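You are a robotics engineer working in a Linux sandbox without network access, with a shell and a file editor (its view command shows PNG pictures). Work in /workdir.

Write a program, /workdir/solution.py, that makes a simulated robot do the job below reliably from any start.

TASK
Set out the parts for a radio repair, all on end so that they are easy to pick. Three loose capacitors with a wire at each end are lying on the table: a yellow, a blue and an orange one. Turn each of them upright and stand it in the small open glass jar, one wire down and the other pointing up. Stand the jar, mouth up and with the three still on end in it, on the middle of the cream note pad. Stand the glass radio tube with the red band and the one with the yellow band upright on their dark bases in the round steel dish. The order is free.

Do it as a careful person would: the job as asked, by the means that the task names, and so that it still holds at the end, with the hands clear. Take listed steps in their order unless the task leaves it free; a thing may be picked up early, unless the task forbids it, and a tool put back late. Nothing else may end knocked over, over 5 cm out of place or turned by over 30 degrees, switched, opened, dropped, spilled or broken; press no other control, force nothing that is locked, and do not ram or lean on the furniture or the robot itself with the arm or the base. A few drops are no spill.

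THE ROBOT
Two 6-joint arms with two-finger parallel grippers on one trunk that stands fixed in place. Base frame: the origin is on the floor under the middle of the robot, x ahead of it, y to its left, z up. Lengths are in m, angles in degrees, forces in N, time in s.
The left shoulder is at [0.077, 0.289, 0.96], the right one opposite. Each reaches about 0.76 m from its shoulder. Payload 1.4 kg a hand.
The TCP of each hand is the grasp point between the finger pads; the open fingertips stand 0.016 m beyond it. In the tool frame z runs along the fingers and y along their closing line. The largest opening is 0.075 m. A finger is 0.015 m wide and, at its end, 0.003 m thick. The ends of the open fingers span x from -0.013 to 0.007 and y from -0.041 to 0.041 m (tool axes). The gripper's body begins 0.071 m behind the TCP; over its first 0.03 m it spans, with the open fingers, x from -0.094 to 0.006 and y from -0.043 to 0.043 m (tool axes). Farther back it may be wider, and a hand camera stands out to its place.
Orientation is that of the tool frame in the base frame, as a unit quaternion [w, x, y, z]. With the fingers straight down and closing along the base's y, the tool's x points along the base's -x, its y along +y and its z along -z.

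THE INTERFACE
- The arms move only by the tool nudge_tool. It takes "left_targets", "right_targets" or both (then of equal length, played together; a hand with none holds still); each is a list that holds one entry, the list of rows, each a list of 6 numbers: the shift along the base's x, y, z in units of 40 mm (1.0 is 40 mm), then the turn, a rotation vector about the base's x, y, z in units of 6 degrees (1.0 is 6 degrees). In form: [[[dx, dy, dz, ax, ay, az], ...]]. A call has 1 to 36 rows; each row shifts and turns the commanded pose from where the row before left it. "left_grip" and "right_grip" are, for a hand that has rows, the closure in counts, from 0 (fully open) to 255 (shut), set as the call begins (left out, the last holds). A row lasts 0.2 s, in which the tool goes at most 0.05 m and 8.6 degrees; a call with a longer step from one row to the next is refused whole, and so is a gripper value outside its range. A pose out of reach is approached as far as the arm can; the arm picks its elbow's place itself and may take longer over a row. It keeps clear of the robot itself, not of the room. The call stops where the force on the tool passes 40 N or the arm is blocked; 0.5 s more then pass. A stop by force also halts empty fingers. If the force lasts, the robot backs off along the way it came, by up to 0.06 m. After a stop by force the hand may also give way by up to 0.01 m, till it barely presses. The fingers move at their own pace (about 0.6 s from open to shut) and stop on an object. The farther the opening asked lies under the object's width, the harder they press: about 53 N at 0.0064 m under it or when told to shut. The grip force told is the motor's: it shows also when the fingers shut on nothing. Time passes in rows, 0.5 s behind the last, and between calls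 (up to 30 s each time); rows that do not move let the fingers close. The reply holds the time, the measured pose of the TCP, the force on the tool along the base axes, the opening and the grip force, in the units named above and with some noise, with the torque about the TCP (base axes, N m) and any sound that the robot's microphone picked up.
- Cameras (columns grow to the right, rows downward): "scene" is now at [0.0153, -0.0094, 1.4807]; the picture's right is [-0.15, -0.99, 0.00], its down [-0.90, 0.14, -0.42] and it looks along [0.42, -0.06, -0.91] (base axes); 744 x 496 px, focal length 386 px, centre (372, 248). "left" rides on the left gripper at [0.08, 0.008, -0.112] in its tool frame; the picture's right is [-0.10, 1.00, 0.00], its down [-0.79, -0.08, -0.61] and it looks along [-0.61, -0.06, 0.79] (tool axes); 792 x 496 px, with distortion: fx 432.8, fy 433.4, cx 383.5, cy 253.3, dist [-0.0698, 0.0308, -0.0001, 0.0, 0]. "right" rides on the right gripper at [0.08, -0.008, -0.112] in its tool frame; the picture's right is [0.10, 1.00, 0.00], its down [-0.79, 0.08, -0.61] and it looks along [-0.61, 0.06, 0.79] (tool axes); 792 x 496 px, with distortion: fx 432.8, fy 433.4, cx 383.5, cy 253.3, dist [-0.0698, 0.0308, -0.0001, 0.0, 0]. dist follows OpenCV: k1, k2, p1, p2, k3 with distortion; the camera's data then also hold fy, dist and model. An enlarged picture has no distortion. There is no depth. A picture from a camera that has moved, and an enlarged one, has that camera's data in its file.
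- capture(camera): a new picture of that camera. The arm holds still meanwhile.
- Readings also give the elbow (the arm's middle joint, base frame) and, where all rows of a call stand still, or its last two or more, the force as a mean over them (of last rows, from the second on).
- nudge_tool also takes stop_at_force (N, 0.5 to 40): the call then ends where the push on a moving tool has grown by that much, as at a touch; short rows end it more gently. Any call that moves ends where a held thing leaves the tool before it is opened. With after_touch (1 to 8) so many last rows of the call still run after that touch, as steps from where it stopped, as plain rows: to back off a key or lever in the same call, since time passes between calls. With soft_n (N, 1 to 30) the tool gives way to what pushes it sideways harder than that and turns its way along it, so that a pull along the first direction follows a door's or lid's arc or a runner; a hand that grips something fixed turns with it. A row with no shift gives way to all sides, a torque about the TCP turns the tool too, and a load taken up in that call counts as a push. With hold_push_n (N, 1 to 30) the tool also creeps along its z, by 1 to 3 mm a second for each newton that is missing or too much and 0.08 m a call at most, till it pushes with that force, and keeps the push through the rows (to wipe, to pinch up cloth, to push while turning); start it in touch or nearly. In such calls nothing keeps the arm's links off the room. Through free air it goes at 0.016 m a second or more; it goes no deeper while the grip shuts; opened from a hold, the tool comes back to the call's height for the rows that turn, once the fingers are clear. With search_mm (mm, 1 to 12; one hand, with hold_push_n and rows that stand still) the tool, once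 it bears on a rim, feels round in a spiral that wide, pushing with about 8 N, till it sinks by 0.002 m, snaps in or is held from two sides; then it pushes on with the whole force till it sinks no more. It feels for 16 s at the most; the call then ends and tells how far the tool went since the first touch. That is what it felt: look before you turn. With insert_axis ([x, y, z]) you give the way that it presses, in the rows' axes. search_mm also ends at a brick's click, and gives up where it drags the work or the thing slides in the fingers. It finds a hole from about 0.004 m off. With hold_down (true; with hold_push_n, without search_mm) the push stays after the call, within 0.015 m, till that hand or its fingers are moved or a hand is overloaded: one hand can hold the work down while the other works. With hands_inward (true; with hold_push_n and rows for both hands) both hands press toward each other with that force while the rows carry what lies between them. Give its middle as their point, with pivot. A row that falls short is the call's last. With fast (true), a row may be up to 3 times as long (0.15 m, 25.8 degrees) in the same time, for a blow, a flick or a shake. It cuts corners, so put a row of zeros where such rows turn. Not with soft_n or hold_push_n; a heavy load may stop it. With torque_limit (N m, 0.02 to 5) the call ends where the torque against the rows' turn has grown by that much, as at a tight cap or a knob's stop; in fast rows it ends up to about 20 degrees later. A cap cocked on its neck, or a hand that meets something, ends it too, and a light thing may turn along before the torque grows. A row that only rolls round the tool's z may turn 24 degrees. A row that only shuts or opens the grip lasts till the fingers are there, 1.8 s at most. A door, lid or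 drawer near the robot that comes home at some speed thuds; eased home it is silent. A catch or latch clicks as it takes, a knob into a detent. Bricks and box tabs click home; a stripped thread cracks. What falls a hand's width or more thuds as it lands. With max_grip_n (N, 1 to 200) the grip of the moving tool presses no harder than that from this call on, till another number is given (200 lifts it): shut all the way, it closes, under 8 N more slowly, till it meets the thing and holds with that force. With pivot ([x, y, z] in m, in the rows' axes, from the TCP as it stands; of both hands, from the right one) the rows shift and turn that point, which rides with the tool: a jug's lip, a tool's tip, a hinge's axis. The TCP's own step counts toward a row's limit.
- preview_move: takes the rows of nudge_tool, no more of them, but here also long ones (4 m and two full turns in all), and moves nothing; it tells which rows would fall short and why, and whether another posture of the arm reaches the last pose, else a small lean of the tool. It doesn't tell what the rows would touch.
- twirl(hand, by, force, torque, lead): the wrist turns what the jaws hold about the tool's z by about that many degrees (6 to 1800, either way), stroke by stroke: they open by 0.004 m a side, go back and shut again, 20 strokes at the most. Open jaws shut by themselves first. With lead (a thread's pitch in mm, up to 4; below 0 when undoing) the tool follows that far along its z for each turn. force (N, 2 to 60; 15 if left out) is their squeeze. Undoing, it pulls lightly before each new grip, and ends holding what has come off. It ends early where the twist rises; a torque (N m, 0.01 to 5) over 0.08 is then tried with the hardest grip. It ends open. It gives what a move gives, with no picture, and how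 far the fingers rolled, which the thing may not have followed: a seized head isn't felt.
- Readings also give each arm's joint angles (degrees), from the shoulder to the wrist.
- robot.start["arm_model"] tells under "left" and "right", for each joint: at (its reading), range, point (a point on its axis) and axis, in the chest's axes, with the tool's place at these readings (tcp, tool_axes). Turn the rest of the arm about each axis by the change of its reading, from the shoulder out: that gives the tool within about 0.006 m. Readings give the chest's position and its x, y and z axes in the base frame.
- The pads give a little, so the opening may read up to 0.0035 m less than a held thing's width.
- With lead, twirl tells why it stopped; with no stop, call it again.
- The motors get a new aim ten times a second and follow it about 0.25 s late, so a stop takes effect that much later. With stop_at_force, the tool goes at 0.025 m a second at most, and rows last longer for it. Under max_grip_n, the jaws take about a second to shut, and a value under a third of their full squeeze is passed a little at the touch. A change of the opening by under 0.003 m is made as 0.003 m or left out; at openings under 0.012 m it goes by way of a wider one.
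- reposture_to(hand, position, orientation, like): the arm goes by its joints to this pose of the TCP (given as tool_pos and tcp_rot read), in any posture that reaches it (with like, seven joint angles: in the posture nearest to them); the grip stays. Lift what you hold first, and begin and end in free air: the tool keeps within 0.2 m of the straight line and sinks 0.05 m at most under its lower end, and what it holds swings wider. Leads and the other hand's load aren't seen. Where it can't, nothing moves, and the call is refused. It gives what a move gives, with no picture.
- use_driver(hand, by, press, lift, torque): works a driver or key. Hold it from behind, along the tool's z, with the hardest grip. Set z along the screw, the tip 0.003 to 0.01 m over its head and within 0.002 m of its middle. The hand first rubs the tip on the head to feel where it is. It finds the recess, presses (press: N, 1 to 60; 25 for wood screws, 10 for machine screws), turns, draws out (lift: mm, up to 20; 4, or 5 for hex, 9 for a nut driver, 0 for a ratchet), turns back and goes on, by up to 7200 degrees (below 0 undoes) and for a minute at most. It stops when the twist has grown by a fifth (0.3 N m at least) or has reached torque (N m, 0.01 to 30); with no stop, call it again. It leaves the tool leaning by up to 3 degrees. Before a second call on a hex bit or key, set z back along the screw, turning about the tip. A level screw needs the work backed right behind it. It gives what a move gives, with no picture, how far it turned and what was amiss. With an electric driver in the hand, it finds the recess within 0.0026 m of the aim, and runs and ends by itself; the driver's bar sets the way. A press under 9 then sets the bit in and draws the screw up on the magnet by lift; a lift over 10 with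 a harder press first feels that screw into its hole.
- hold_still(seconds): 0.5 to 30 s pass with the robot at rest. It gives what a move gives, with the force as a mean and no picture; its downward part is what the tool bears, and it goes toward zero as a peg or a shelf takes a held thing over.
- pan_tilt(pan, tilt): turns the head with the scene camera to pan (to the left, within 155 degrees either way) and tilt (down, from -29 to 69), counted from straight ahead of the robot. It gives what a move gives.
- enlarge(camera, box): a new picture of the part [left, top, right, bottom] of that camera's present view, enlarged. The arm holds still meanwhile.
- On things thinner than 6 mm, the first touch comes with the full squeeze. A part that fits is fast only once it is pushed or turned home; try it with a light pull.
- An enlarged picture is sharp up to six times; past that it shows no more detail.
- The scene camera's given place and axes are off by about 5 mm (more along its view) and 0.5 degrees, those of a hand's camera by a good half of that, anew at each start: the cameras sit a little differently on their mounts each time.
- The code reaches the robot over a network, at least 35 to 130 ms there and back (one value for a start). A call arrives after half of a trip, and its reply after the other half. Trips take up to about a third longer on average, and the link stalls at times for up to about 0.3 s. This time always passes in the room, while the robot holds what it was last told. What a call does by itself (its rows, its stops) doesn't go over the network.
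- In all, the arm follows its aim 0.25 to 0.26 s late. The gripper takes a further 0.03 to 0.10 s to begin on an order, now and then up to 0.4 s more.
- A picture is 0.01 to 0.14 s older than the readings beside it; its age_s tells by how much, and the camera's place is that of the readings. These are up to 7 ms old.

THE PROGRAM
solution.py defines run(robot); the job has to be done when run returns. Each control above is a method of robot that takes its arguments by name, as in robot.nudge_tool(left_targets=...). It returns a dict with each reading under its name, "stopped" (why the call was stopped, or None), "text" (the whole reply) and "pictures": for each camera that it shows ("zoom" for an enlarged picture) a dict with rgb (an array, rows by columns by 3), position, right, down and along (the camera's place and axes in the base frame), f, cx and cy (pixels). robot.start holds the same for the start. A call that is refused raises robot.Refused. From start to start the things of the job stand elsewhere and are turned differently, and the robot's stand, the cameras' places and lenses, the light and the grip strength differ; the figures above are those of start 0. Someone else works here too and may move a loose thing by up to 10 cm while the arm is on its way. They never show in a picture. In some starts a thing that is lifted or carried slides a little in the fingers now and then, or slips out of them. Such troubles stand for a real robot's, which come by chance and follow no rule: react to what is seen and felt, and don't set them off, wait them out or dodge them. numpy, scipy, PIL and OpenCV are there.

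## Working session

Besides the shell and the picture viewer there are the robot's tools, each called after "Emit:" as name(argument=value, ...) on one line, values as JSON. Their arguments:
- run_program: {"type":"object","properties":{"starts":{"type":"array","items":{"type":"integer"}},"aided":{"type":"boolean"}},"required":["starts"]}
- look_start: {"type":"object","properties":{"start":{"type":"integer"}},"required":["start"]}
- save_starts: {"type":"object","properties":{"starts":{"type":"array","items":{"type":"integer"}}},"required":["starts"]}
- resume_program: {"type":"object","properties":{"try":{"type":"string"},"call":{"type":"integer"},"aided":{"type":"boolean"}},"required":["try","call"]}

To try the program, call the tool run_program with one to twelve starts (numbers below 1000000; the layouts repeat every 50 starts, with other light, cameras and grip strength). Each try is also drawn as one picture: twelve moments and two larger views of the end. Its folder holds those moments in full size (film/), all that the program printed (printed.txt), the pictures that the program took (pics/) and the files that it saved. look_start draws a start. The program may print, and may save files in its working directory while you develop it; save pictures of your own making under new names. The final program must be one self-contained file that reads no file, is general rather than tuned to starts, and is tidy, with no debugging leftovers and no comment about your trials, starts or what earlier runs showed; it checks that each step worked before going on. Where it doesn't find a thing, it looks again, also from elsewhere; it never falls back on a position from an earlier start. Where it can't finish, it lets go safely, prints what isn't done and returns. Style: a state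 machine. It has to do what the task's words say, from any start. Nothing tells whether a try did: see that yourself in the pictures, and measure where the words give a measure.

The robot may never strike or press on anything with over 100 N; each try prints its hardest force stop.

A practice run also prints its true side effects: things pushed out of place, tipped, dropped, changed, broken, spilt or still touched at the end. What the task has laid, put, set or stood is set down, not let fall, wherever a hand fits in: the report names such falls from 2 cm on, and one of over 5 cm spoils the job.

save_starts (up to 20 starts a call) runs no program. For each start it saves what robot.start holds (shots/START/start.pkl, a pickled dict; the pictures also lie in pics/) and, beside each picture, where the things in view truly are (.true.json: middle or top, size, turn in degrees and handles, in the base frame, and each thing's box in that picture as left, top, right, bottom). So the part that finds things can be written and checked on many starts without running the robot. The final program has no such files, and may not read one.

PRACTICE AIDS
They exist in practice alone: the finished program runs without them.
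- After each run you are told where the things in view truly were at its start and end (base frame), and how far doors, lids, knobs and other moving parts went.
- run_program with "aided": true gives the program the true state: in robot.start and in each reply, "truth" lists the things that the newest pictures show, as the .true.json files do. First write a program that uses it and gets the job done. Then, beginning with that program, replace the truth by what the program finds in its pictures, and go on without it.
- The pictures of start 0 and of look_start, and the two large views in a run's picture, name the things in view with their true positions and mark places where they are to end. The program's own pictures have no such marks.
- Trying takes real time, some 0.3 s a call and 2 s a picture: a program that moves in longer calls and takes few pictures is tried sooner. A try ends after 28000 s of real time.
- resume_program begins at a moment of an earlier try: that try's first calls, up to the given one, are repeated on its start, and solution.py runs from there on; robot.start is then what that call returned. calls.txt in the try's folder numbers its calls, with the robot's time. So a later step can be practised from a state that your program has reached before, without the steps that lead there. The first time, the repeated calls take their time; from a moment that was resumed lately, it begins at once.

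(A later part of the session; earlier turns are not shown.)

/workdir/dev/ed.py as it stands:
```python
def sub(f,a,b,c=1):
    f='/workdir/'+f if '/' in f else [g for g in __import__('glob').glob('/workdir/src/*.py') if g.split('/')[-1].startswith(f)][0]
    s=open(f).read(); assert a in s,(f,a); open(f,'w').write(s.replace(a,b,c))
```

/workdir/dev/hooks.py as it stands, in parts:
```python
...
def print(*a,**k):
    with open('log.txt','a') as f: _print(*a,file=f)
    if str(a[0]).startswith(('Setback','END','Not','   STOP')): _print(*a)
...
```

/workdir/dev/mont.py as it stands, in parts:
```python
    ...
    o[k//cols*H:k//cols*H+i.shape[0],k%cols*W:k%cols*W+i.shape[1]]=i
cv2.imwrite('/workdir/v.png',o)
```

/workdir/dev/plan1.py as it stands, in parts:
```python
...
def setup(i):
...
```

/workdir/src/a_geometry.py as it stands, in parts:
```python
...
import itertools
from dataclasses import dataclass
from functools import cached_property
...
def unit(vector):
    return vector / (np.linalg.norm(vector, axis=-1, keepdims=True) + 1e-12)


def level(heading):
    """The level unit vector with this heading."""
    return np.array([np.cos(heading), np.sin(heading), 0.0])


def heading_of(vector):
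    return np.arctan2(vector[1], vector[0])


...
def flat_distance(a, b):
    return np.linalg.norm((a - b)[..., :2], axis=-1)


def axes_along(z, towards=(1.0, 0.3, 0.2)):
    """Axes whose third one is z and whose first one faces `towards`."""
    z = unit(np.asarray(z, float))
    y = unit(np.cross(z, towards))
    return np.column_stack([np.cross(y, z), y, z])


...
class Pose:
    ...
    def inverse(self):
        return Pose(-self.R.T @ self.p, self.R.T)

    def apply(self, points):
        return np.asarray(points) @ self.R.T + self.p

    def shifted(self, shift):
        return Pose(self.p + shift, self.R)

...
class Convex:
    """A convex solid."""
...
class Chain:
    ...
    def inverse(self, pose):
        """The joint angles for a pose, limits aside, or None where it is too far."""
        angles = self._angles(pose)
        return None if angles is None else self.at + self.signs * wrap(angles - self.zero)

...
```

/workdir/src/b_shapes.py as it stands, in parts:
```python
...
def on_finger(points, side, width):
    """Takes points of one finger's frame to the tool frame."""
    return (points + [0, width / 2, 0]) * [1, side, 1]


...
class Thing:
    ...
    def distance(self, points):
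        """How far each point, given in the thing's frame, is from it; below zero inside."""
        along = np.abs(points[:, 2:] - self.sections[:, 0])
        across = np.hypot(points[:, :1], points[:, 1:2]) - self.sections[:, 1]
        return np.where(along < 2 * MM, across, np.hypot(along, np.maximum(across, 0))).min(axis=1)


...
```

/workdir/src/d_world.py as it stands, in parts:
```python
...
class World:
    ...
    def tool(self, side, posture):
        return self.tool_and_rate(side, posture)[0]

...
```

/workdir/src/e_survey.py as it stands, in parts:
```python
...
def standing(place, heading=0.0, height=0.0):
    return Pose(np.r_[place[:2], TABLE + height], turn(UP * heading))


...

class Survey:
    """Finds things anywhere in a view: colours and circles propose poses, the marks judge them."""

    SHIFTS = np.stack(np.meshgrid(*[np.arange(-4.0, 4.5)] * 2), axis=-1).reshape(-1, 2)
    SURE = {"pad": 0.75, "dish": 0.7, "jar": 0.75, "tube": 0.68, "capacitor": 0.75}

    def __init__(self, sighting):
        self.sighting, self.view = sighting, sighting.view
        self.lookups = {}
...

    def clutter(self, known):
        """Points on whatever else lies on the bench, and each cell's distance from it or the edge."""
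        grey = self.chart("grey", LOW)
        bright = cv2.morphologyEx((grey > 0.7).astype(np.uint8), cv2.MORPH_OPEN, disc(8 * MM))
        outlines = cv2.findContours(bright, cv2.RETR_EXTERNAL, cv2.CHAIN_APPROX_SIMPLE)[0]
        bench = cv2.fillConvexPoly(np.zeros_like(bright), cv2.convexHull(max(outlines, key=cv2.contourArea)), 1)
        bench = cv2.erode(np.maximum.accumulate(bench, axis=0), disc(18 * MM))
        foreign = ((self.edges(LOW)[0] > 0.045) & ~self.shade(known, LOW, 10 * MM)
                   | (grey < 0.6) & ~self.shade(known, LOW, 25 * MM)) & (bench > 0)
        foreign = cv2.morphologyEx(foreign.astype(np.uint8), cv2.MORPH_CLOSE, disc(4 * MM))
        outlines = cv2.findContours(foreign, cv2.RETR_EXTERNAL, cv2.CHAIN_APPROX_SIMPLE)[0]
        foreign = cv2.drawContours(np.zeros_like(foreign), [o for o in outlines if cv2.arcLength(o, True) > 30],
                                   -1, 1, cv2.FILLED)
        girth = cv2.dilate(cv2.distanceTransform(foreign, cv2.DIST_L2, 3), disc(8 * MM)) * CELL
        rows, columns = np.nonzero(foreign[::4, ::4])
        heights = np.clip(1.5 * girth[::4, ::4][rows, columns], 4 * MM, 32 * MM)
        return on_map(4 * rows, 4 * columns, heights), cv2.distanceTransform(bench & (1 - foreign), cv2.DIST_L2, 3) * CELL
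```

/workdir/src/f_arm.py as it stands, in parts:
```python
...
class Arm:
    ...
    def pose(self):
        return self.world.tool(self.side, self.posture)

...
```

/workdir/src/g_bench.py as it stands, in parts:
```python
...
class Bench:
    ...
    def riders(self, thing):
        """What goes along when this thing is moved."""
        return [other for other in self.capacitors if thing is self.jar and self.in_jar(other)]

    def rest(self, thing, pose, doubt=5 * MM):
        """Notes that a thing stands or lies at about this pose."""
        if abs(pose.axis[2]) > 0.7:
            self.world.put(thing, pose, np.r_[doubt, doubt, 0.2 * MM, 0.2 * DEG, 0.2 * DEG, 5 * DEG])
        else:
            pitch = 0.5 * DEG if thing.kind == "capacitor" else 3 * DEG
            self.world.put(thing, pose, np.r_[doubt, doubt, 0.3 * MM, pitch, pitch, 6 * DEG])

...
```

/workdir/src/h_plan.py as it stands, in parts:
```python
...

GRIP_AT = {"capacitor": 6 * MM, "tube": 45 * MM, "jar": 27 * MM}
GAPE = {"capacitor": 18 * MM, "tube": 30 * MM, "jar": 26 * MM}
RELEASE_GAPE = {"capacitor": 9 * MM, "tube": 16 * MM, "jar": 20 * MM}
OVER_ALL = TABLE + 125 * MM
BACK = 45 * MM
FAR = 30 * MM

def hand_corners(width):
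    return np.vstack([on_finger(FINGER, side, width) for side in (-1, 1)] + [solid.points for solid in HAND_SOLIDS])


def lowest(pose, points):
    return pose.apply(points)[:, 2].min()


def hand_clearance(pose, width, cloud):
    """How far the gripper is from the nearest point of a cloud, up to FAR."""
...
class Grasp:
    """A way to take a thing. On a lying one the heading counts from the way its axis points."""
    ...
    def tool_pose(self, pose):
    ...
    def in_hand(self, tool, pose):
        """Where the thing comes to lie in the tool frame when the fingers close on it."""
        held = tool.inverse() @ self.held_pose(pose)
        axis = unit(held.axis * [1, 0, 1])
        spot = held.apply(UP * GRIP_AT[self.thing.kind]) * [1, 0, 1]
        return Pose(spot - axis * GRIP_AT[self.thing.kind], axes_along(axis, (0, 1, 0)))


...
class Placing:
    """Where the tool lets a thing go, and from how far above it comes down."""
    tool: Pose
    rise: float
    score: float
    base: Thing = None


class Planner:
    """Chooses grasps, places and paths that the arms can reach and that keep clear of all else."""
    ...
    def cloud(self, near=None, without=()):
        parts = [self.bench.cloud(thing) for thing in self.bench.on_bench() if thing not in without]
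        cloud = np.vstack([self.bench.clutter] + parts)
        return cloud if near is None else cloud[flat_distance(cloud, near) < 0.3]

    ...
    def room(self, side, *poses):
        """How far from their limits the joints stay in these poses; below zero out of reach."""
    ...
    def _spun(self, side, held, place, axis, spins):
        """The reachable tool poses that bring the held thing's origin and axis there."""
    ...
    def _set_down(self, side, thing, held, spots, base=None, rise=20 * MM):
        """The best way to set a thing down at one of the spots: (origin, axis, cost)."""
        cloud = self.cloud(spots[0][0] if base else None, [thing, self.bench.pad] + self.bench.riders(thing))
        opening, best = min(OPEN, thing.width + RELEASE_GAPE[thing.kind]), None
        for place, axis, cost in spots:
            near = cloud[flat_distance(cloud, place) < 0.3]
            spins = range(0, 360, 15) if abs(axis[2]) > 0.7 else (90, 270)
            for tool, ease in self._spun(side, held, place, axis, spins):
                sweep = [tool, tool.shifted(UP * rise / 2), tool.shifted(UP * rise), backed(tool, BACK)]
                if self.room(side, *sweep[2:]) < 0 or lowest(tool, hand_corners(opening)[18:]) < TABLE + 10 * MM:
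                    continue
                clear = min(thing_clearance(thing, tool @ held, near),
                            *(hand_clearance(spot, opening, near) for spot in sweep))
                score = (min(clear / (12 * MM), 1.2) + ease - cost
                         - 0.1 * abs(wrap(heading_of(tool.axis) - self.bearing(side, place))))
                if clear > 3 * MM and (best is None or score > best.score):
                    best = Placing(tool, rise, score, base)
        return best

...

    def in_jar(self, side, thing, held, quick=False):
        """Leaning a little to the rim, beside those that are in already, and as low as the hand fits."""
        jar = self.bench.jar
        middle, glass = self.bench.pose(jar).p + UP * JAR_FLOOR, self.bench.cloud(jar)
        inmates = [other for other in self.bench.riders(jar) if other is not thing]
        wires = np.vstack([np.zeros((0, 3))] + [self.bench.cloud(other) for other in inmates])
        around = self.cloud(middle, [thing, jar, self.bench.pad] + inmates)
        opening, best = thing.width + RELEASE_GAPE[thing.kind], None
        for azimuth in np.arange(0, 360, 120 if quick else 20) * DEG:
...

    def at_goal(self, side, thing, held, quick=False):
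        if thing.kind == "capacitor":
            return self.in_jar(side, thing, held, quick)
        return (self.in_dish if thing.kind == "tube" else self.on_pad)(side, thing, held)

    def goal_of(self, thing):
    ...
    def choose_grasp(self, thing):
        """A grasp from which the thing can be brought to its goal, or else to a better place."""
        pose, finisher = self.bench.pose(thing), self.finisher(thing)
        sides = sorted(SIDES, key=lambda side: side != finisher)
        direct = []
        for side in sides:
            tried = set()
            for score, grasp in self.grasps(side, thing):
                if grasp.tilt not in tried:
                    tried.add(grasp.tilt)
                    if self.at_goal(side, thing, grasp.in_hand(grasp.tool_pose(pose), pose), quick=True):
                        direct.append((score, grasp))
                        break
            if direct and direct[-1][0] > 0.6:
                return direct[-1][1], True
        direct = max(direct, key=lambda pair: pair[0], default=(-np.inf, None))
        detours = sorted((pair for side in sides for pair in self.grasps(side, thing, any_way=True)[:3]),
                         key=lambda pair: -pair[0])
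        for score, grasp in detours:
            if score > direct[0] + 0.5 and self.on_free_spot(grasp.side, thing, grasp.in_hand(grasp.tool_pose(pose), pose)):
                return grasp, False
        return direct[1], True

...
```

Emit:
run_program(starts=[0,1,2,3], aided=true)

```text
start 0: the program ran to its end; ended at 380 s after 198 calls; force stops 0; side effects: capacitor is still touched; capacitor is still touched; picture: runs/012_start0/film.png
truly, at the start (base frame, m): electrolytic capacitor middle [0.415, 0.092, 0.766], turned 88.0 degrees; nut jar top [0.541, -0.055, 0.764], turned 9.0 degrees; dipped film capacitor middle [0.443, -0.192, 0.767], turned -176.0 degrees; polyester capacitor middle [0.518, 0.117, 0.765], turned -16.0 degrees; small glass jar middle [0.541, -0.055, 0.786], turned 9.0 degrees; stock list pad middle [0.452, 0.267, 0.762], turned -60.0 degrees; six-volt radio tube middle [0.546, -0.156, 0.802], turned -133.0 degrees; four-volt radio tube middle [0.546, -0.263, 0.807], turned -24.0 degrees; steel parts dish middle [0.49, -0.414, 0.781], turned 124.0 degrees; old paper capacitor middle [0.635, -0.285, 0.768], turned -80.0 degrees; jar lid middle [0.62, 0.25, 0.766], turned -90.0 degrees; large carbon resistor middle [0.635, -0.05, 0.764], turned -82.0 degrees
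truly, at the end (base frame, m): electrolytic capacitor middle [0.449, 0.265, 0.814], turned -91.0 degrees; nut jar top [0.452, 0.268, 0.768], turned 46.0 degrees; dipped film capacitor middle [0.461, 0.267, 0.815], turned -95.0 degrees; polyester capacitor middle [0.457, 0.254, 0.866], turned -6.0 degrees; small glass jar middle [0.452, 0.269, 0.79], turned 46.0 degrees; stock list pad middle [0.452, 0.267, 0.762], turned -60.0 degrees; six-volt radio tube middle [0.519, -0.422, 0.816], turned -164.0 degrees; dish top [0.49, -0.414, 0.774], turned 124.0 degrees; four-volt radio tube middle [0.484, -0.386, 0.821], turned -73.0 degrees; jar lid middle [0.62, 0.25, 0.766], turned -90.0 degrees; dial cord middle [0.751, 0.164, 0.761]; disc capacitor bag middle [0.784, 0.355, 0.775], turned -94.0 degrees; steel parts dish middle [0.49, -0.414, 0.781], turned 124.0 degrees; short end of the dial cord middle [0.79, 0.205, 0.764]; large carbon resistor middle [0.635, -0.05, 0.764], turned -82.0 degrees; sponge middle [0.55, -0.59, 0.776]
truly, parts that move: tester test key slides from 0 (shut) to 2 (open) mm: -0 at the start, -0 to -0 on the way, -0 at the end; tester range dial turns from 0 (shut) to 120 (open) degrees: 0 at the start, 0 to 0 on the way, 0 at the end; parts scale tare button slides from 0 (shut) to 2 (open) mm: -0 at the start, -0 to -0 on the way, -0 at the end; left sprung contact slides from 0 (shut) to 1 (open) mm: -0 at the start, -0 to -0 on the way, -0 at the end
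Setback: the left arm fell short of its aim.
END calls 198 t 380.0 real 347 {'nudge_tool': 278, 'pan_tilt': 1, 'enlarge': 7, 'capture': 45}

start 1: the program ran to its end; ended at 387 s after 200 calls; force stops 0; side effects: none; picture: runs/012_start1/film.png
truly, at the start (base frame, m): electrolytic capacitor middle [0.358, 0.203, 0.766], turned -136.0 degrees; nut jar top [0.347, 0.125, 0.764], turned -1.0 degrees; dipped film capacitor middle [0.379, -0.082, 0.767], turned 78.0 degrees; polyester capacitor middle [0.43, 0.189, 0.765], turned 76.0 degrees; small glass jar middle [0.347, 0.125, 0.786], turned -1.0 degrees; stock list pad middle [0.439, 0.344, 0.762], turned -77.0 degrees; six-volt radio tube middle [0.446, -0.037, 0.802], turned 156.0 degrees; dish top [0.41, -0.318, 0.774], turned -45.0 degrees; four-volt radio tube middle [0.546, -0.296, 0.807], turned 10.0 degrees; steel parts dish middle [0.41, -0.318, 0.781], turned -45.0 degrees; large carbon resistor middle [0.585, 0.05, 0.764], turned -82.0 degrees; old paper capacitor middle [0.585, -0.185, 0.768], turned -80.0 degrees; jar lid middle [0.57, 0.35, 0.766], turned -90.0 degrees; film resistor middle [0.635, 0.015, 0.764], turned -102.0 degrees; tester test key middle [0.691, -0.184, 0.8], slid to -0.0 (shut 0.0, open 0.002); tester range dial middle [0.693, -0.234, 0.808], turned to 0.0 degrees (shut 0.0, open 120.0)
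truly, at the end (base frame, m): electrolytic capacitor middle [0.435, 0.351, 0.81], turned -103.0 degrees; nut jar top [0.427, 0.354, 0.768], turned 52.0 degrees; dipped film capacitor middle [0.42, 0.355, 0.809], turned -115.0 degrees; polyester capacitor middle [0.431, 0.294, 0.77], turned 138.0 degrees; small glass jar middle [0.427, 0.354, 0.79], turned 52.0 degrees; stock list pad middle [0.439, 0.344, 0.762], turned -77.0 degrees; six-volt radio tube middle [0.439, -0.322, 0.816], turned 123.0 degrees; dish top [0.41, -0.318, 0.774], turned -45.0 degrees; four-volt radio tube middle [0.401, -0.294, 0.821], turned -5.0 degrees; jar lid middle [0.57, 0.35, 0.766], turned -90.0 degrees; dial cord middle [0.701, 0.264, 0.761]; disc capacitor bag middle [0.734, 0.455, 0.775], turned -94.0 degrees; steel parts dish middle [0.41, -0.318, 0.781], turned -45.0 degrees; short end of the dial cord middle [0.74, 0.305, 0.764]; sponge middle [0.5, -0.49, 0.776]; dial cable card middle [0.786, 0.318, 0.769], turned -97.0 degrees
truly, parts that move: tester test key slides from 0 (shut) to 2 (open) mm: -0 at the start, -0 to -0 on the way, -0 at the end; tester range dial turns from 0 (shut) to 120 (open) degrees: 0 at the start, 0 to 0 on the way, 0 at the end; parts scale tare button slides from 0 (shut) to 2 (open) mm: -0 at the start, -0 to -0 on the way, -0 at the end
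Setback: the left arm fell short of its aim.
END calls 200 t 386.9 real 360 {'nudge_tool': 281, 'pan_tilt': 1, 'enlarge': 9, 'capture': 51}

start 2: the program ran to its end; ended at 401 s after 210 calls; force stops 0; side effects: none; picture: runs/012_start2/film.png
truly, at the start (base frame, m): electrolytic capacitor middle [0.368, 0.04, 0.766], turned -115.0 degrees; nut jar top [0.565, -0.064, 0.764], turned -85.0 degrees; dipped film capacitor middle [0.464, -0.009, 0.767], turned 153.0 degrees; polyester capacitor middle [0.48, 0.091, 0.765], turned 109.0 degrees; small glass jar middle [0.565, -0.064, 0.786], turned -85.0 degrees; stock list pad middle [0.469, 0.291, 0.762], turned -105.0 degrees; six-volt radio tube middle [0.407, -0.08, 0.802], turned 175.0 degrees; dish top [0.492, -0.35, 0.774], turned -48.0 degrees; four-volt radio tube middle [0.487, -0.132, 0.807], turned 166.0 degrees; steel parts dish middle [0.492, -0.35, 0.781], turned -48.0 degrees; large carbon resistor middle [0.635, 0.0, 0.764], turned -82.0 degrees; old paper capacitor middle [0.635, -0.235, 0.768], turned -80.0 degrees; jar lid middle [0.62, 0.3, 0.766], turned -90.0 degrees; film resistor middle [0.685, -0.035, 0.764], turned -102.0 degrees
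truly, at the end (base frame, m): electrolytic capacitor middle [0.46, 0.295, 0.811], turned -113.0 degrees; nut jar top [0.467, 0.291, 0.768], turned -47.0 degrees; dipped film capacitor middle [0.474, 0.295, 0.814], turned 27.0 degrees; polyester capacitor middle [0.463, 0.283, 0.814], turned 137.0 degrees; small glass jar middle [0.467, 0.291, 0.79], turned -47.0 degrees; stock list pad middle [0.469, 0.291, 0.762], turned -105.0 degrees; six-volt radio tube middle [0.523, -0.354, 0.816], turned 127.0 degrees; dish top [0.492, -0.35, 0.774], turned -48.0 degrees; four-volt radio tube middle [0.485, -0.326, 0.821], turned 115.0 degrees; steel parts dish middle [0.492, -0.35, 0.781], turned -48.0 degrees; sponge middle [0.55, -0.54, 0.776]
truly, parts that move: tester test key slides from 0 (shut) to 2 (open) mm: -0 at the start, -0 to -0 on the way, -0 at the end; tester range dial turns from 0 (shut) to 120 (open) degrees: 0 at the start, 0 to 0 on the way, 0 at the end; parts scale tare button slides from 0 (shut) to 2 (open) mm: -0 at the start, -0 to -0 on the way, -0 at the end; left sprung contact slides from 0 (shut) to 1 (open) mm: -0 at the start, -0 to -0 on the way, -0 at the end
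END calls 210 t 400.6 real 356 {'nudge_tool': 277, 'pan_tilt': 1, 'enlarge': 9, 'capture': 49}

start 3: the program ran to its end; ended at 396 s after 210 calls; force stops 0; side effects: capacitor is still touched; picture: runs/012_start3/film.png
truly, at the start (base frame, m): electrolytic capacitor middle [0.483, 0.014, 0.766], turned 20.0 degrees; nut jar top [0.61, 0.034, 0.764], turned 157.0 degrees; dipped film capacitor middle [0.451, -0.178, 0.767], turned -111.0 degrees; polyester capacitor middle [0.617, 0.131, 0.765], turned 152.0 degrees; small glass jar middle [0.61, 0.034, 0.786], turned 157.0 degrees; stock list pad middle [0.467, 0.311, 0.762], turned -42.0 degrees; six-volt radio tube middle [0.598, -0.126, 0.802], turned 108.0 degrees; four-volt radio tube middle [0.635, -0.249, 0.807], turned 162.0 degrees; steel parts dish middle [0.542, -0.394, 0.781], turned 13.0 degrees; old paper capacitor middle [0.685, -0.285, 0.768], turned -80.0 degrees; jar lid middle [0.67, 0.25, 0.766], turned -90.0 degrees; large carbon resistor middle [0.685, -0.05, 0.764], turned -82.0 degrees
truly, at the end (base frame, m): electrolytic capacitor middle [0.468, 0.302, 0.815], turned 16.0 degrees; nut jar top [0.475, 0.308, 0.768], turned 179.0 degrees; dipped film capacitor middle [0.482, 0.312, 0.81], turned -72.0 degrees; polyester capacitor middle [0.468, 0.314, 0.812], turned -170.0 degrees; small glass jar middle [0.475, 0.308, 0.79], turned 179.0 degrees; stock list pad middle [0.467, 0.311, 0.762], turned -42.0 degrees; six-volt radio tube middle [0.569, -0.399, 0.816], turned 76.0 degrees; dish top [0.542, -0.394, 0.774], turned 13.0 degrees; four-volt radio tube middle [0.535, -0.368, 0.821], turned 114.0 degrees; jar lid middle [0.67, 0.25, 0.766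], turned -90.0 degrees; disc capacitor bag middle [0.834, 0.355, 0.775], turned -94.0 degrees; steel parts dish middle [0.542, -0.394, 0.781], turned 13.0 degrees; blue resistor bag middle [0.807, 0.488, 0.769], turned -117.0 degrees; large carbon resistor middle [0.685, -0.05, 0.764], turned -82.0 degrees; brass control bracket middle [0.857, 0.42, 0.769], turned -45.0 degrees; sponge middle [0.6, -0.59, 0.776]
truly, parts that move: tester test key slides from 0 (shut) to 2 (open) mm: -0 at the start, -0 to -0 on the way, -0 at the end; tester range dial turns from 0 (shut) to 120 (open) degrees: 0 at the start, 0 to 0 on the way, 0 at the end; right sprung contact slides from 0 (shut) to 1 (open) mm: -0 at the start, -0 to -0 on the way, -0 at the end; left sprung contact slides from 0 (shut) to 1 (open) mm: -0 at the start, -0 to -0 on the way, -0 at the end; parts scale tare button slides from 0 (shut) to 2 (open) mm: -0 at the start, -0 to -0 on the way, -0 at the end
Setback: the left arm fell short of its aim.
END calls 210 t 395.6 real 367 {'nudge_tool': 298, 'pan_tilt': 1, 'enlarge': 7, 'capture': 46}
```

```bash
cd /workdir; for s in 0 1 3; do echo == $s; tail -n 19 runs/012_start$s/log.txt | cut -c1-130; done; ls runs/012_start0/ov | tail -12 | tr '\n' ' '
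```

```text
== 0
166 t=321 release
   168 look l found  cB(-3.6 4.0 -1.5 tilt 11/92) jar(-3.8 1.2 -0.1)
   170 look l found cB,cO,cY cB(-2.7 0.2 -1.5 tilt 13/92) jar(-3.9 1.4 -0.1)
   172 look l found cB,cO,jar,pad cB(-1.8 0.3 -1.4 tilt 13/92) jar(-4.0 1.5 -0.1)
   175 survey changed [] lost [] 
175 t=335 approach cY left direct h0 t40 l0
   178 look l found cB,cO,cY,jar cY(-4.5 0.2 0.2) jar(-4.0 1.3 -0.2)
   180 look l found cY cY(-4.5 0.2 0.2) jar(-4.0 1.3 -0.2)
180 t=345 take
   183 look l found cY cY(-4.6 0.2 0.2) jar(-4.0 1.3 -0.2)
   188 look l found cY cY(-4.2 -1.2 0.3 tilt 90/0) jar(-4.0 1.3 -0.2)
188 t=357 carry w 9.2
   191 look l found cB,cO,jar,pad,cY cY(-3.7 1.7 0.0 tilt 8/87) jar(-4.0 1.4 -0.2)
191 t=369 insert
   193 look l found jar,pad,cY cY(-4.2 1.0 -0.6 tilt 7/87) jar(-4.0 1.3 -0.2)
   197 look l found pad,cY cY(-3.4 1.7 -2.9 tilt 7/91) jar(-5.0 1.4 -0.2)
Setback: the left arm fell short of its aim.
198 t=380 recover
END calls 198 t 380.0 real 347 {'nudge_tool': 278, 'pan_tilt': 1, 'enlarge': 7, 'capture': 45}
== 1
   169 survey changed [] lost [] 
169 t=330 approach cY left direct h180 t35 l0
   172 look l found cY cY(3.3 -4.0 0.2) jar(3.7 -3.0 -0.2)
   174 look l found cY,pad cY(3.2 -4.0 0.2) jar(3.7 -3.0 -0.2)
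174 t=341 take
   177 look l found cY,pad cY(3.2 -4.0 0.2) jar(3.7 -3.1 -0.2)
   182 look l found cY cY(1.9 -5.2 1.4 tilt 90/0) jar(3.7 -3.1 -0.2)
182 t=354 carry w 9.2
   185 look l found cB,cO,jar,pad,cY cY(2.6 -3.1 1.8 tilt 6/87) jar(3.7 -3.1 -0.2)
185 t=364 insert
   187 look l found pad,cY cY(3.2 -4.7 1.5 tilt 7/87) jar(3.7 -3.1 -0.2)
   190 look l found pad,cY cY(3.3 -4.4 2.0 tilt 7/87) jar(4.7 -3.1 -1.2)
   194 look l found pad,cY cY(2.6 -2.8 0.2 tilt 6/88) jar(4.7 -4.1 -1.2)
insert [ 2.1 -3.5  7.5]
197 t=382 release
   199 look l found  cY(5.0 11.1 -14.6 tilt 11/60) jar(10.7 -6.1 -2.2)
Setback: the left arm fell short of its aim.
200 t=387 recover
END calls 200 t 386.9 real 360 {'nudge_tool': 281, 'pan_tilt': 1, 'enlarge': 9, 'capture': 51}
== 3
   176 survey changed [] lost [] 
176 t=336 approach cY left direct h0 t40 l0
   179 look l found cY,tR cY(2.1 -10.7 0.3) jar(2.8 -8.2 -0.3)
   181 look l found cY cY(2.0 -10.7 0.4) jar(2.8 -8.2 -0.3)
181 t=347 take
   184 look l found cY cY(2.0 -10.8 0.3) jar(2.8 -8.2 -0.3)
   191 look l found cY cY(3.6 -11.5 -0.3 tilt 89/2) jar(2.8 -8.2 -0.3)
191 t=362 carry w 9.2
   194 look l found cB,cO,jar,pad,cY cY(2.2 -8.6 -0.4 tilt 7/87) jar(2.8 -8.2 -0.3)
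194 t=372 insert
   196 look l found pad,cY cY(3.3 -7.9 -1.0 tilt 7/88) jar(2.8 -8.2 -0.3)
   200 look l found jar,pad,cY cY(2.7 -8.4 -0.4 tilt 6/87) jar(2.8 -8.2 -0.3)
   204 look l found jar,pad,cY cY(3.6 -9.3 -2.7 tilt 6/89) jar(1.8 -8.2 -0.3)
insert [4.1 0.6 4.1]
207 t=390 release
   209 look l found  cY(-0.7 -5.7 -0.8 tilt 11/93) jar(-2.2 -5.2 -0.3)
Setback: the left arm fell short of its aim.
210 t=396 recover
END calls 210 t 395.6 real 367 {'nudge_tool': 298, 'pan_tilt': 1, 'enlarge': 7, 'capture': 46}
165_left.jpg 168_left.jpg 170_left.jpg 172_left.jpg 175_head.jpg 178_left.jpg 180_left.jpg 183_left.jpg 188_left.jpg 191_left.jpg 193_left.jpg 197_left.jpg 
```

View /workdir/runs/012_start2/film.png

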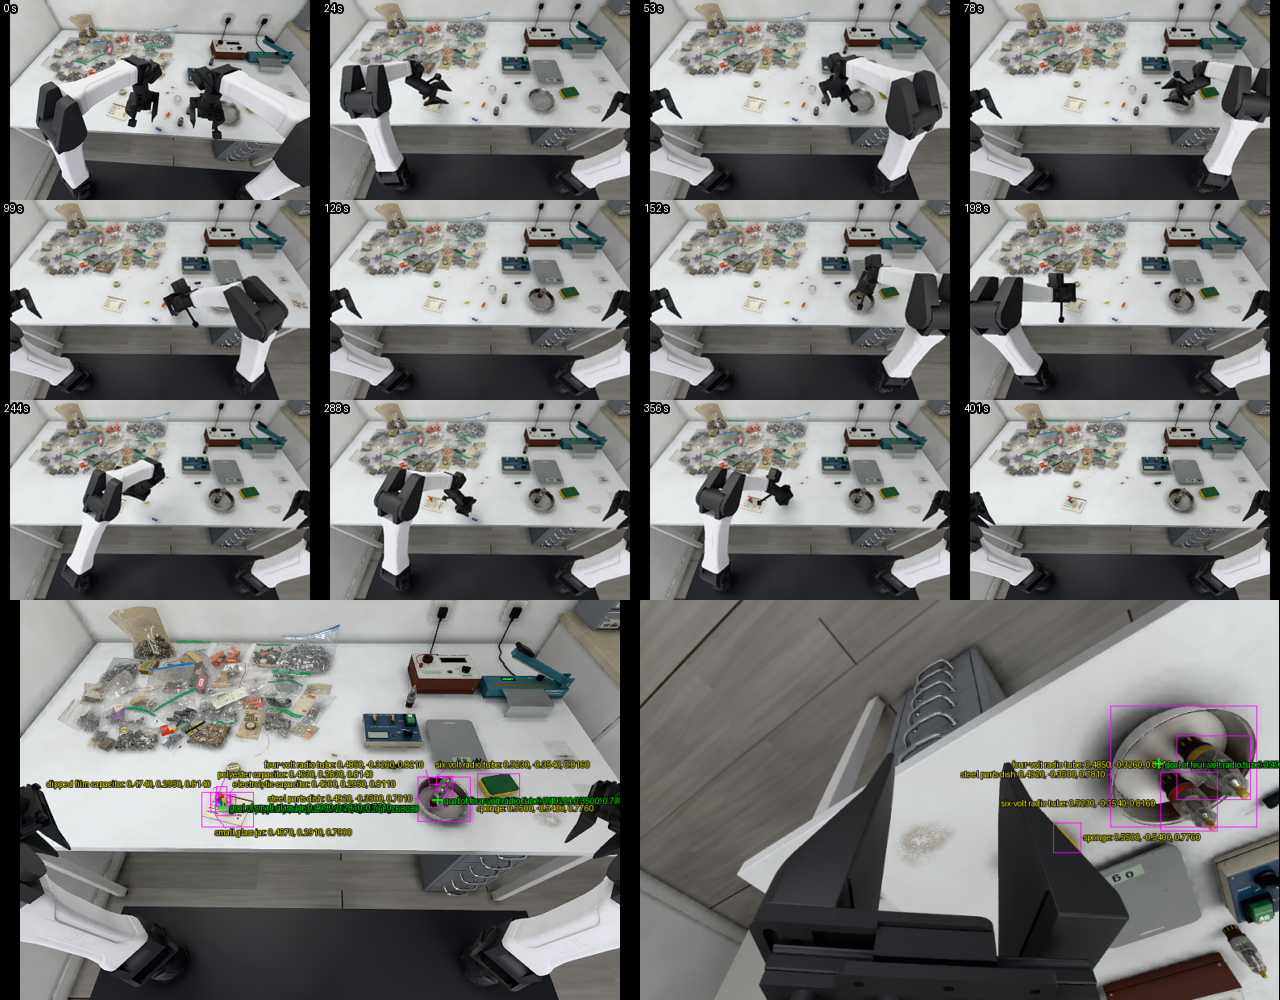

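```bash
cd /workdir && cat > dev/crop.py <<'EOF'
import sys,cv2,numpy as np
# crop.py cols scale x0 y0 x1 y1 files...
cols=int(sys.argv[1]); sc=float(sys.argv[2]); x0,y0,x1,y1=map(int,sys.argv[3:7]); fs=sys.argv[7:]
ims=[cv2.resize(cv2.imread(f)[y0:y1,x0:x1],None,fx=sc,fy=sc,interpolation=cv2.INTER_CUBIC) for f in fs]
H,W=ims[0].shape[:2]; o=np.zeros(((len(ims)+cols-1)//cols*H,cols*W,3),np.uint8)
for k,(i,f) in enumerate(zip(ims,fs)):
    cv2.putText(i,f.split('_start')[-1][:-4],(4,14),0,.5,(255,0,255),1); o[k//cols*H:k//cols*H+i.shape[0],k%cols*W:k%cols*W+i.shape[1]]=i
cv2.imwrite('/workdir/v.png',o)
EOF
python3 dev/crop.py 4 1.4 250 40 530 340 runs/012_start0/ov/{172,191,193,197}_left.jpg runs/012_start1/ov/{185,190,194,199}_left.jpg runs/012_start3/ov/{194,200,204,209}_left.jpg
```

```text
(no output)
```

View /workdir/v.png

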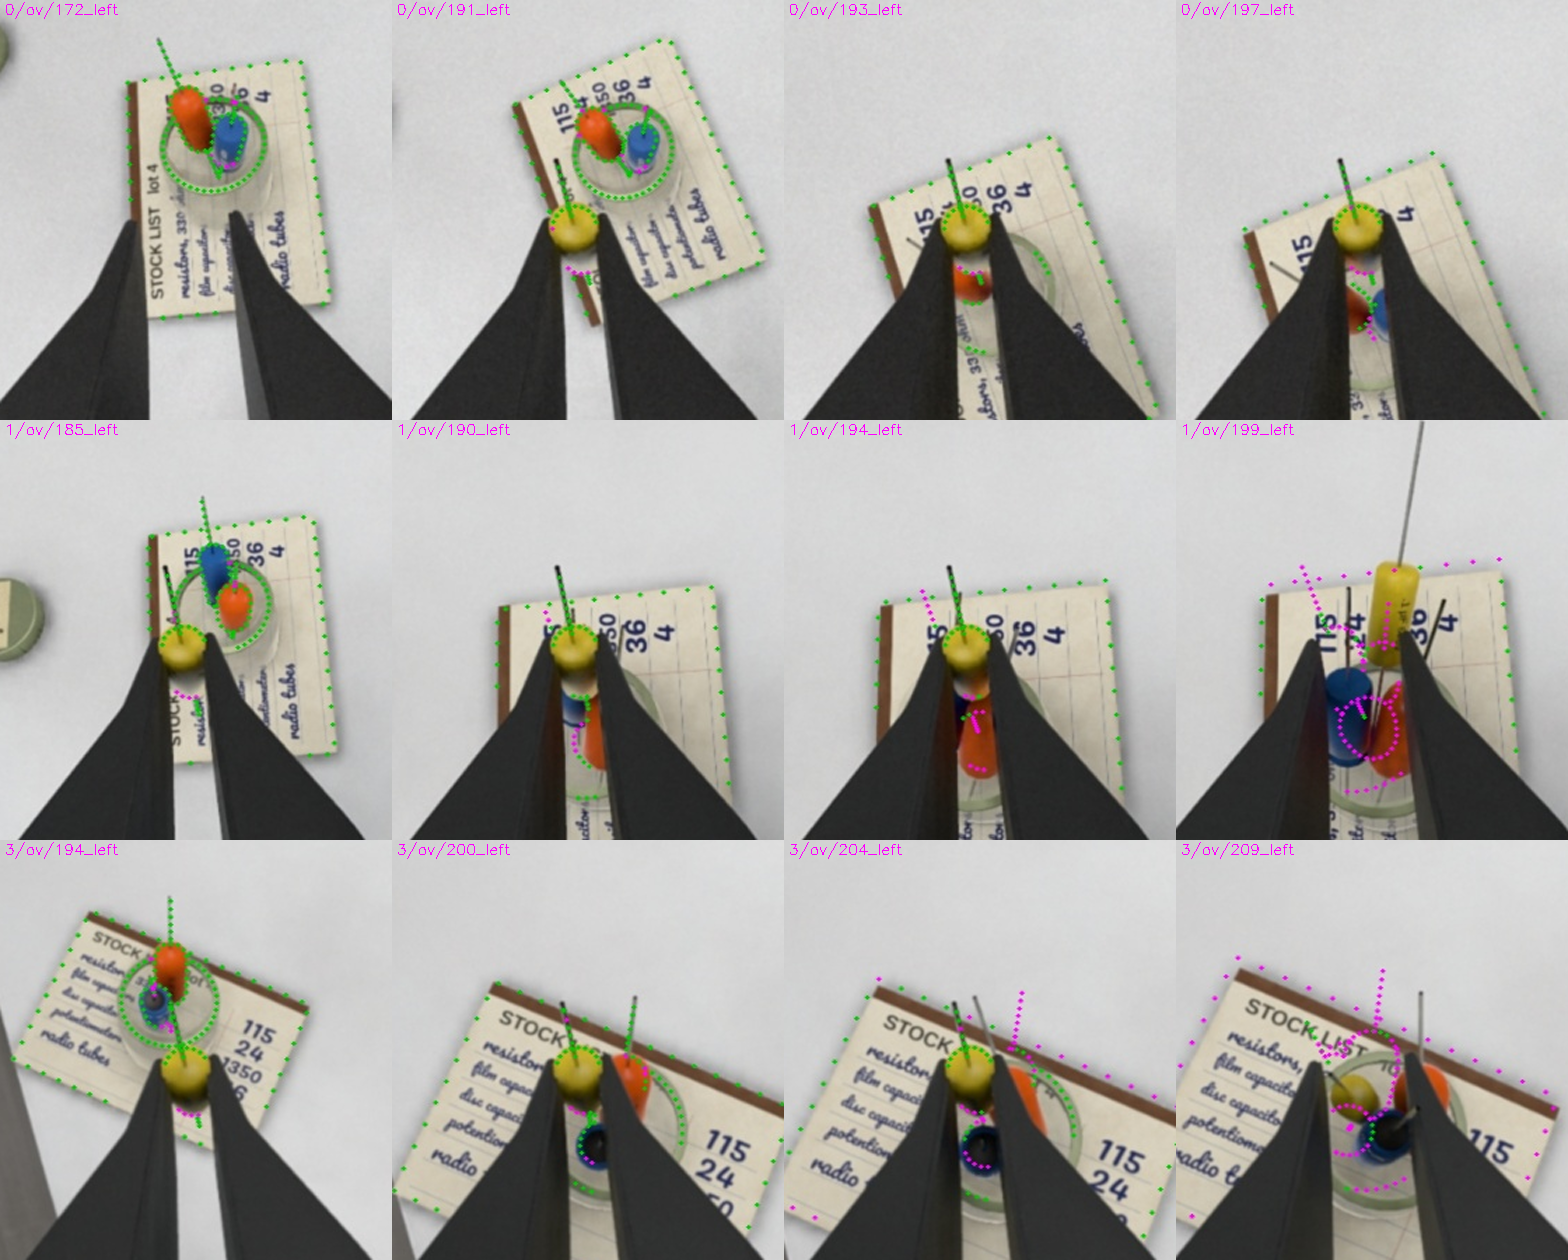

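```bash
cd /workdir && cat > dev/injar.py <<'EOF'
import pickle,numpy as np,sys
from scipy.spatial.transform import Rotation as R
for run in sys.argv[1:]:
    L=pickle.load(open(run+'/calls.pkl','rb')); T={}; prev=None; print(run); tool=None
    for i,(n,name,k,r) in enumerate(L):
        if 'left_tcp_rot' in r: tool=R.from_quat(np.roll(r['left_tcp_rot'],-1)).as_matrix()
        if name=='nudge_tool' and 100<k.get('left_grip',0)<250 and tool[2,0]>.3 and 'small glass jar' in T:
            h=np.arctan2(tool[1,2],tool[0,2]); M=np.array([[np.cos(h),np.sin(h),0],[-np.sin(h),np.cos(h),0],[0,0,1]])
            def show(T): return ' '.join('%s(%3.0f %3.0f %2.0f)'%(c[0],*(M@(np.array(T[c]['centre'])-T['small glass jar']['centre'])*1e3+[0,0,26])) for c in('dipped film capacitor','electrolytic capacitor','polyester capacitor') if np.linalg.norm(np.array(T[c]['centre'])-T['small glass jar']['centre'])<.07)
            o='  %d h%.0f before %s'%(n,np.degrees(h),show(T)); T2=dict(T); c=0
            for _,nm,_,r2 in L[i:]:
                if nm=='capture':
                    T2.update({t['name']:t for t in r2['truth']}); c+=1
                    if c in(1,3): o+='\n        after %s'%show(T2)
                    if c==3: break
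            print(o)
        if name in('capture','enlarge'): T.update({t['name']:t for t in r['truth']})
EOF
python3 dev/injar.py runs/012_start*
```

```text
runs/012_start0
  133 h-79 before d(  3   5 65)
        after d(  4   8 50)
        after d(  4   8 50)
  167 h-55 before d(  7   6 50) e( -8  -6 66)
        after d(  7   6 50) e( -7  -7 51)
        after d(  7   6 50) e( -7  -7 51)
runs/012_start1
  123 h86 before d(  5   6 69)
        after d(  3   8 51)
        after d(  4   8 51)
  161 h93 before d(  5   8 51) e( -7  -6 66)
        after d(  5   8 51) e( -9  -2 50)
        after d(  5   8 51) e( -9  -2 50)
  198 h-70 before d( -3  -5 45) e(  8   5 45) p(  9  -8 74)
        after d( -1  -7 44) e(  4   6 47) p( 26 -11 62)
runs/012_start2
  134 h79 before d(  5  -4 69)
        after d(  5  -6 50)
        after d(  6  -6 50)
  168 h69 before d(  7  -5 50) e( -4   8 67)
        after d(  6  -5 50) e(  1   9 47)
        after d(  6  -5 50) e(  1   9 47)
  202 h75 before d(  6  -6 50) e(  2   8 47) p( -9   2 70)
        after d(  6  -6 50) e(  2   8 47) p(-10   2 50)
        after d(  6  -6 50) e(  2   8 47) p( -9   2 50)
runs/012_start3
  132 h77 before d(  2  -6 64)
        after d(  7  -0 49)
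        after d(  7  -0 49)
  168 h84 before d(  8  -2 50) e( -6   6 66)
        after d(  8  -2 50) e( -7   7 51)
        after d(  8  -2 50) e( -7   7 51)
  208 h64 before d(  5  -2 45) e( -8   6 51) p(  4  12 73)
        after d(  4  -8 47) e( -5   2 51) p(  5   9 50)
```

```bash
cd /workdir && python3 - <<'EOF'
exec(open('/workdir/dev/ed.py').read())
# --- survey: capacitors in the jar
sub('e','''class Survey:''','''def leaning(thing, jar, azimuth, tip=None, gap=0.0):
    """A capacitor in the jar, leaning to the rim; `tip` is its lower end's offset from the middle."""
    tip = level(azimuth) * 2 * MM if tip is None else tip
    axis = unit(level(azimuth) * (JAR_NECK - thing.width / 2 - gap) + UP * (JAR_HEIGHT - JAR_FLOOR) - tip)
    return Pose(jar.p + UP * JAR_FLOOR + tip + axis * WIRE_END, axes_along(axis))


class Survey:''')
sub('e','''    def clutter(self, known):''','''    def find_in_jar(self, thing, jar):
        tips = [np.zeros(3)] + [level(way) * 13 * MM for way in np.arange(0, 360, 60) * DEG]
        return self.best(thing, [leaning(thing, jar, azimuth, tip)
                                 for azimuth in np.arange(0, 360, 20) * DEG for tip in tips])[0]

    def clutter(self, known):''')
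# --- planner
s=open('/workdir/src/h_plan.py').read()
a=s.index('    def in_jar(self'); b=s.index('    def at_goal(')
s=s[:a]+'''    def _ways_into_jar(self, side, thing, held, azimuths):
        """Placings with the capacitor leaning to the rim and as low as the hand fits, by azimuth."""
        jar = self.bench.jar
        place, glass = self.bench.pose(jar), self.bench.cloud(jar)
        around = self.cloud(place.p, [thing, jar, self.bench.pad] + self.bench.riders(jar))
        opening = thing.width + RELEASE_GAPE[thing.kind]
        for index, azimuth in enumerate(azimuths):
            slot = leaning(thing, place, azimuth, gap=3 * MM)
            for tool, ease in self._spun(side, held, slot.p, slot.axis, range(0, 360, 15)):
                drops = list(itertools.dropwhile(
                    lambda drop: hand_clearance(tool.shifted(slot.axis * drop), opening, glass) < 2.5 * MM,
                    np.arange(2, 17, 2) * MM))
                if not drops or self.room(side, tool.shifted(slot.axis * OVER_JAR)) < 0:
                    continue
                low = tool.shifted(slot.axis * drops[0])
                clear = min(hand_clearance(low, opening, around), lowest(low, hand_corners(opening)) - TABLE - 6 * MM)
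                for drop in drops * bool(clear > 4 * MM):
                    score = min(clear / (12 * MM), 1.0) + ease - drop / (12 * MM)
                    yield index, Placing(tool.shifted(slot.axis * drop), OVER_JAR - drop, score, jar, slot.axis)

    def in_jar(self, side, thing, held):
        """The way in that keeps best clear of those that are in, and leaves room for those to come."""
        bench, azimuths = self.bench, np.arange(0, 360, 20) * DEG
        ways = list(self._ways_into_jar(side, thing, held, azimuths))
        if not ways:
            return None
        slots, placings = np.array([index for index, _ in ways]), [placing for _, placing in ways]
        to_thing = [(placing.tool @ held).inverse() for placing in placings]
        shifts, turns = np.array([pose.p for pose in to_thing]), np.array([pose.R.T for pose in to_thing])
        fingers = [held.inverse().apply(on_finger(FINGER, sign, thing.width + MM)) for sign in (-1, 1)]
        swept = [Convex(np.vstack([points, points + UP * OVER_JAR])) for points in fingers]
        body = thing.body.points

        def scores(cloud):
            local = cloud[cloud[:, 2] > bench.pose(bench.jar).p[2] + 28 * MM] @ turns + shifts[:, None]
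            girth = np.interp(local[..., 2], body[:, 2].min() - [6 * MM, 0.0], [0.0, thing.width / 2])
            gaps = np.min([flat_distance(local, 0) - girth] + [solid.distance(local) for solid in swept], axis=0)
            return [placing.score for placing in placings] + gaps.min(axis=1, initial=5 * MM) / (2 * MM)

        inmates = bench.riders(bench.jar)
        now = scores(np.vstack([np.zeros((0, 3))] + [bench.cloud(other) for other in inmates]))
        later = np.zeros(len(azimuths))
        if len(inmates) < 2:
            beside = np.array([np.minimum(now, scores(leaning(thing, bench.pose(bench.jar), azimuth).apply(thing.surface)))
                               for azimuth in azimuths])
            later = beside.max(axis=1)
            if not inmates:
                last = np.minimum(beside[:, None], beside[None]).max(axis=2)
                later = np.minimum(beside, last[:, slots]).max(axis=1)
            later = (np.roll(later, 1) + later + np.roll(later, -1)) / 3
        best = np.argmax(now + later[slots] - 2 * np.abs(now - later[slots]) / 4 * (len(inmates) < 2))
        return replace(placings[best], score=now[best])

'''+s[b:]
s=s.replace('''    def at_goal(self, side, thing, held, quick=False):
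        if thing.kind == "capacitor":
            return self.in_jar(side, thing, held, quick)
        return (self.in_dish if thing.kind == "tube" else self.on_pad)(side, thing, held)
''','''    def at_goal(self, side, thing, held):
        return {"capacitor": self.in_jar, "tube": self.in_dish, "jar": self.on_pad}[thing.kind](side, thing, held)

    def can_finish(self, side, thing, held):
        if thing.kind == "capacitor":
            return any(self._ways_into_jar(side, thing, held, np.arange(0, 360, 90) * DEG))
        return self.at_goal(side, thing, held) is not None
''')
s=s.replace("self.at_goal(side, thing, grasp.in_hand(grasp.tool_pose(pose), pose), quick=True)","self.can_finish(side, thing, grasp.in_hand(grasp.tool_pose(pose), pose))")
s=s.replace('''    """Where the tool lets a thing go, and from how far above it comes down."""
    tool: Pose
    rise: float
    score: float
    base: Thing = None
''','''    """Where the tool lets a thing go, and from how far along which way it comes down."""
    tool: Pose
    rise: float
    score: float
    base: Thing
    way: np.ndarray
''').replace("best = Placing(tool, rise, score, base)","best = Placing(tool, rise, score, base, UP)")
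s=s.replace('BACK = 45 * MM\n','OVER_JAR = 72 * MM\nBACK = 45 * MM\n').replace('"capacitor": 6 * MM, "tube": 45','"capacitor": 7 * MM, "tube": 45').replace('RELEASE_GAPE = {"capacitor": 9 * MM','RELEASE_GAPE = {"capacitor": 6 * MM')
open('/workdir/src/h_plan.py','w').write(s)
sub('a','from dataclasses import dataclass','from dataclasses import dataclass, replace')
EOF
cat > dev/plan2.py <<'EOF'
exec(open('/workdir/dev/plan1.py').read().split("if __name__")[0])
rng=np.random.default_rng(0); roll=float(sys.argv[3])
for i in range(int(sys.argv[1]),int(sys.argv[2])):
    r,b=setup(i); pl=Planner(b); o=[]; t0=time.time()
    if b.pad.frame is None: continue
    b.rest(b.jar,standing(b.pose(b.pad).p,height=4*MM))
    for th in [b.capacitors[k] for k in(1,0,2)]:
        g=Grasp('left',th,0.,40*DEG,0.,True); pose=b.pose(th); held=g.in_hand(g.tool_pose(pose),pose); P=pl.in_jar('left',th,held)
        az=heading_of(P.way); drop=OVER_JAR-P.rise
        o.append('%s h%4.0f az%4.0f d%2.0f s%.1f'%(th.colour[0],heading_of(P.tool.axis)/DEG,az/DEG,drop*1e3,P.score))
        az+=rng.normal()*roll*DEG
        b.rest(th,leaning(th,b.pose(b.jar),az,level(az)*2*MM+rng.normal(size=3)*[1,1,0]*roll/10*MM))
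    print(i,np.round(b.pose(b.pad).p[:2],2).tolist(),' | '.join(o),'%.0fs'%(time.time()-t0),flush=True)
EOF
export OMP_NUM_THREADS=1 OPENBLAS_NUM_THREADS=1; (python3 dev/plan2.py 0 8 0 > /tmp/p0.txt 2>&1 & python3 dev/plan2.py 0 8 25 > /tmp/p1.txt 2>&1; wait); cat /tmp/p0.txt /tmp/p1.txt
```

```text
0 [0.45, 0.27] o h -77 az -60 d 8 s3.3 | b h -69 az 180 d14 s2.5 | y h -80 az  60 d10 s3.2 1s
1 [0.44, 0.34] o h -77 az -60 d 8 s3.3 | b h -55 az 180 d14 s2.5 | y h -66 az  60 d10 s3.2 1s
2 [0.47, 0.29] o h -77 az -60 d 8 s3.3 | b h -69 az 180 d14 s2.5 | y h -80 az  60 d10 s3.2 1s
3 [0.47, 0.31] o h -77 az -60 d 8 s3.3 | b h -55 az 180 d14 s2.5 | y h -80 az  60 d10 s3.2 1s
4 [0.49, 0.33] o h -77 az -60 d 8 s3.3 | b h -55 az 180 d14 s2.5 | y h -66 az  60 d10 s3.2 1s
5 [0.4, 0.36] o h -77 az -60 d 8 s3.3 | b h -41 az 180 d14 s2.5 | y h -66 az  60 d10 s3.2 1s
6 [0.43, 0.4] o h -77 az -60 d 8 s3.3 | b h -66 az  60 d14 s2.5 | y h -42 az 160 d10 s3.2 1s
7 [0.38, 0.36] o h -77 az -60 d 8 s3.3 | b h -41 az 180 d14 s2.5 | y h -66 az  60 d10 s3.2 1s
0 [0.45, 0.27] o h -77 az -60 d 8 s3.3 | b h -69 az 180 d14 s2.6 | y h -80 az  60 d12 s3.0 1s
1 [0.44, 0.34] o h -77 az -60 d 8 s3.3 | b h -82 az   0 d14 s2.6 | y h -75 az 100 d10 s3.2 1s
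2 [0.47, 0.29] o h -77 az -60 d 8 s3.3 | b h -68 az-160 d14 s2.7 | y h -78 az  80 d10 s3.2 1s
3 [0.47, 0.31] o h -77 az -60 d 8 s3.3 | b h -81 az  40 d14 s2.5 | y h -73 az 120 d10 s3.2 1s
4 [0.49, 0.33] o h -77 az -60 d 8 s3.3 | b h -60 az 120 d10 s3.0 | y h  84 az-140 d10 s3.2 1s
5 [0.4, 0.36] o h -77 az -60 d 8 s3.3 | b h -67 az  40 d16 s2.4 | y h -69 az 160 d10 s3.2 1s
6 [0.43, 0.4] o h -77 az -60 d 8 s3.3 | b h -68 az-160 d16 s2.7 | y h -64 az  80 d12 s3.0 1s
7 [0.38, 0.36] o h -77 az -60 d 8 s3.3 | b h -81 az  40 d14 s2.8 | y h -60 az 120 d10 s3.2 1s
```

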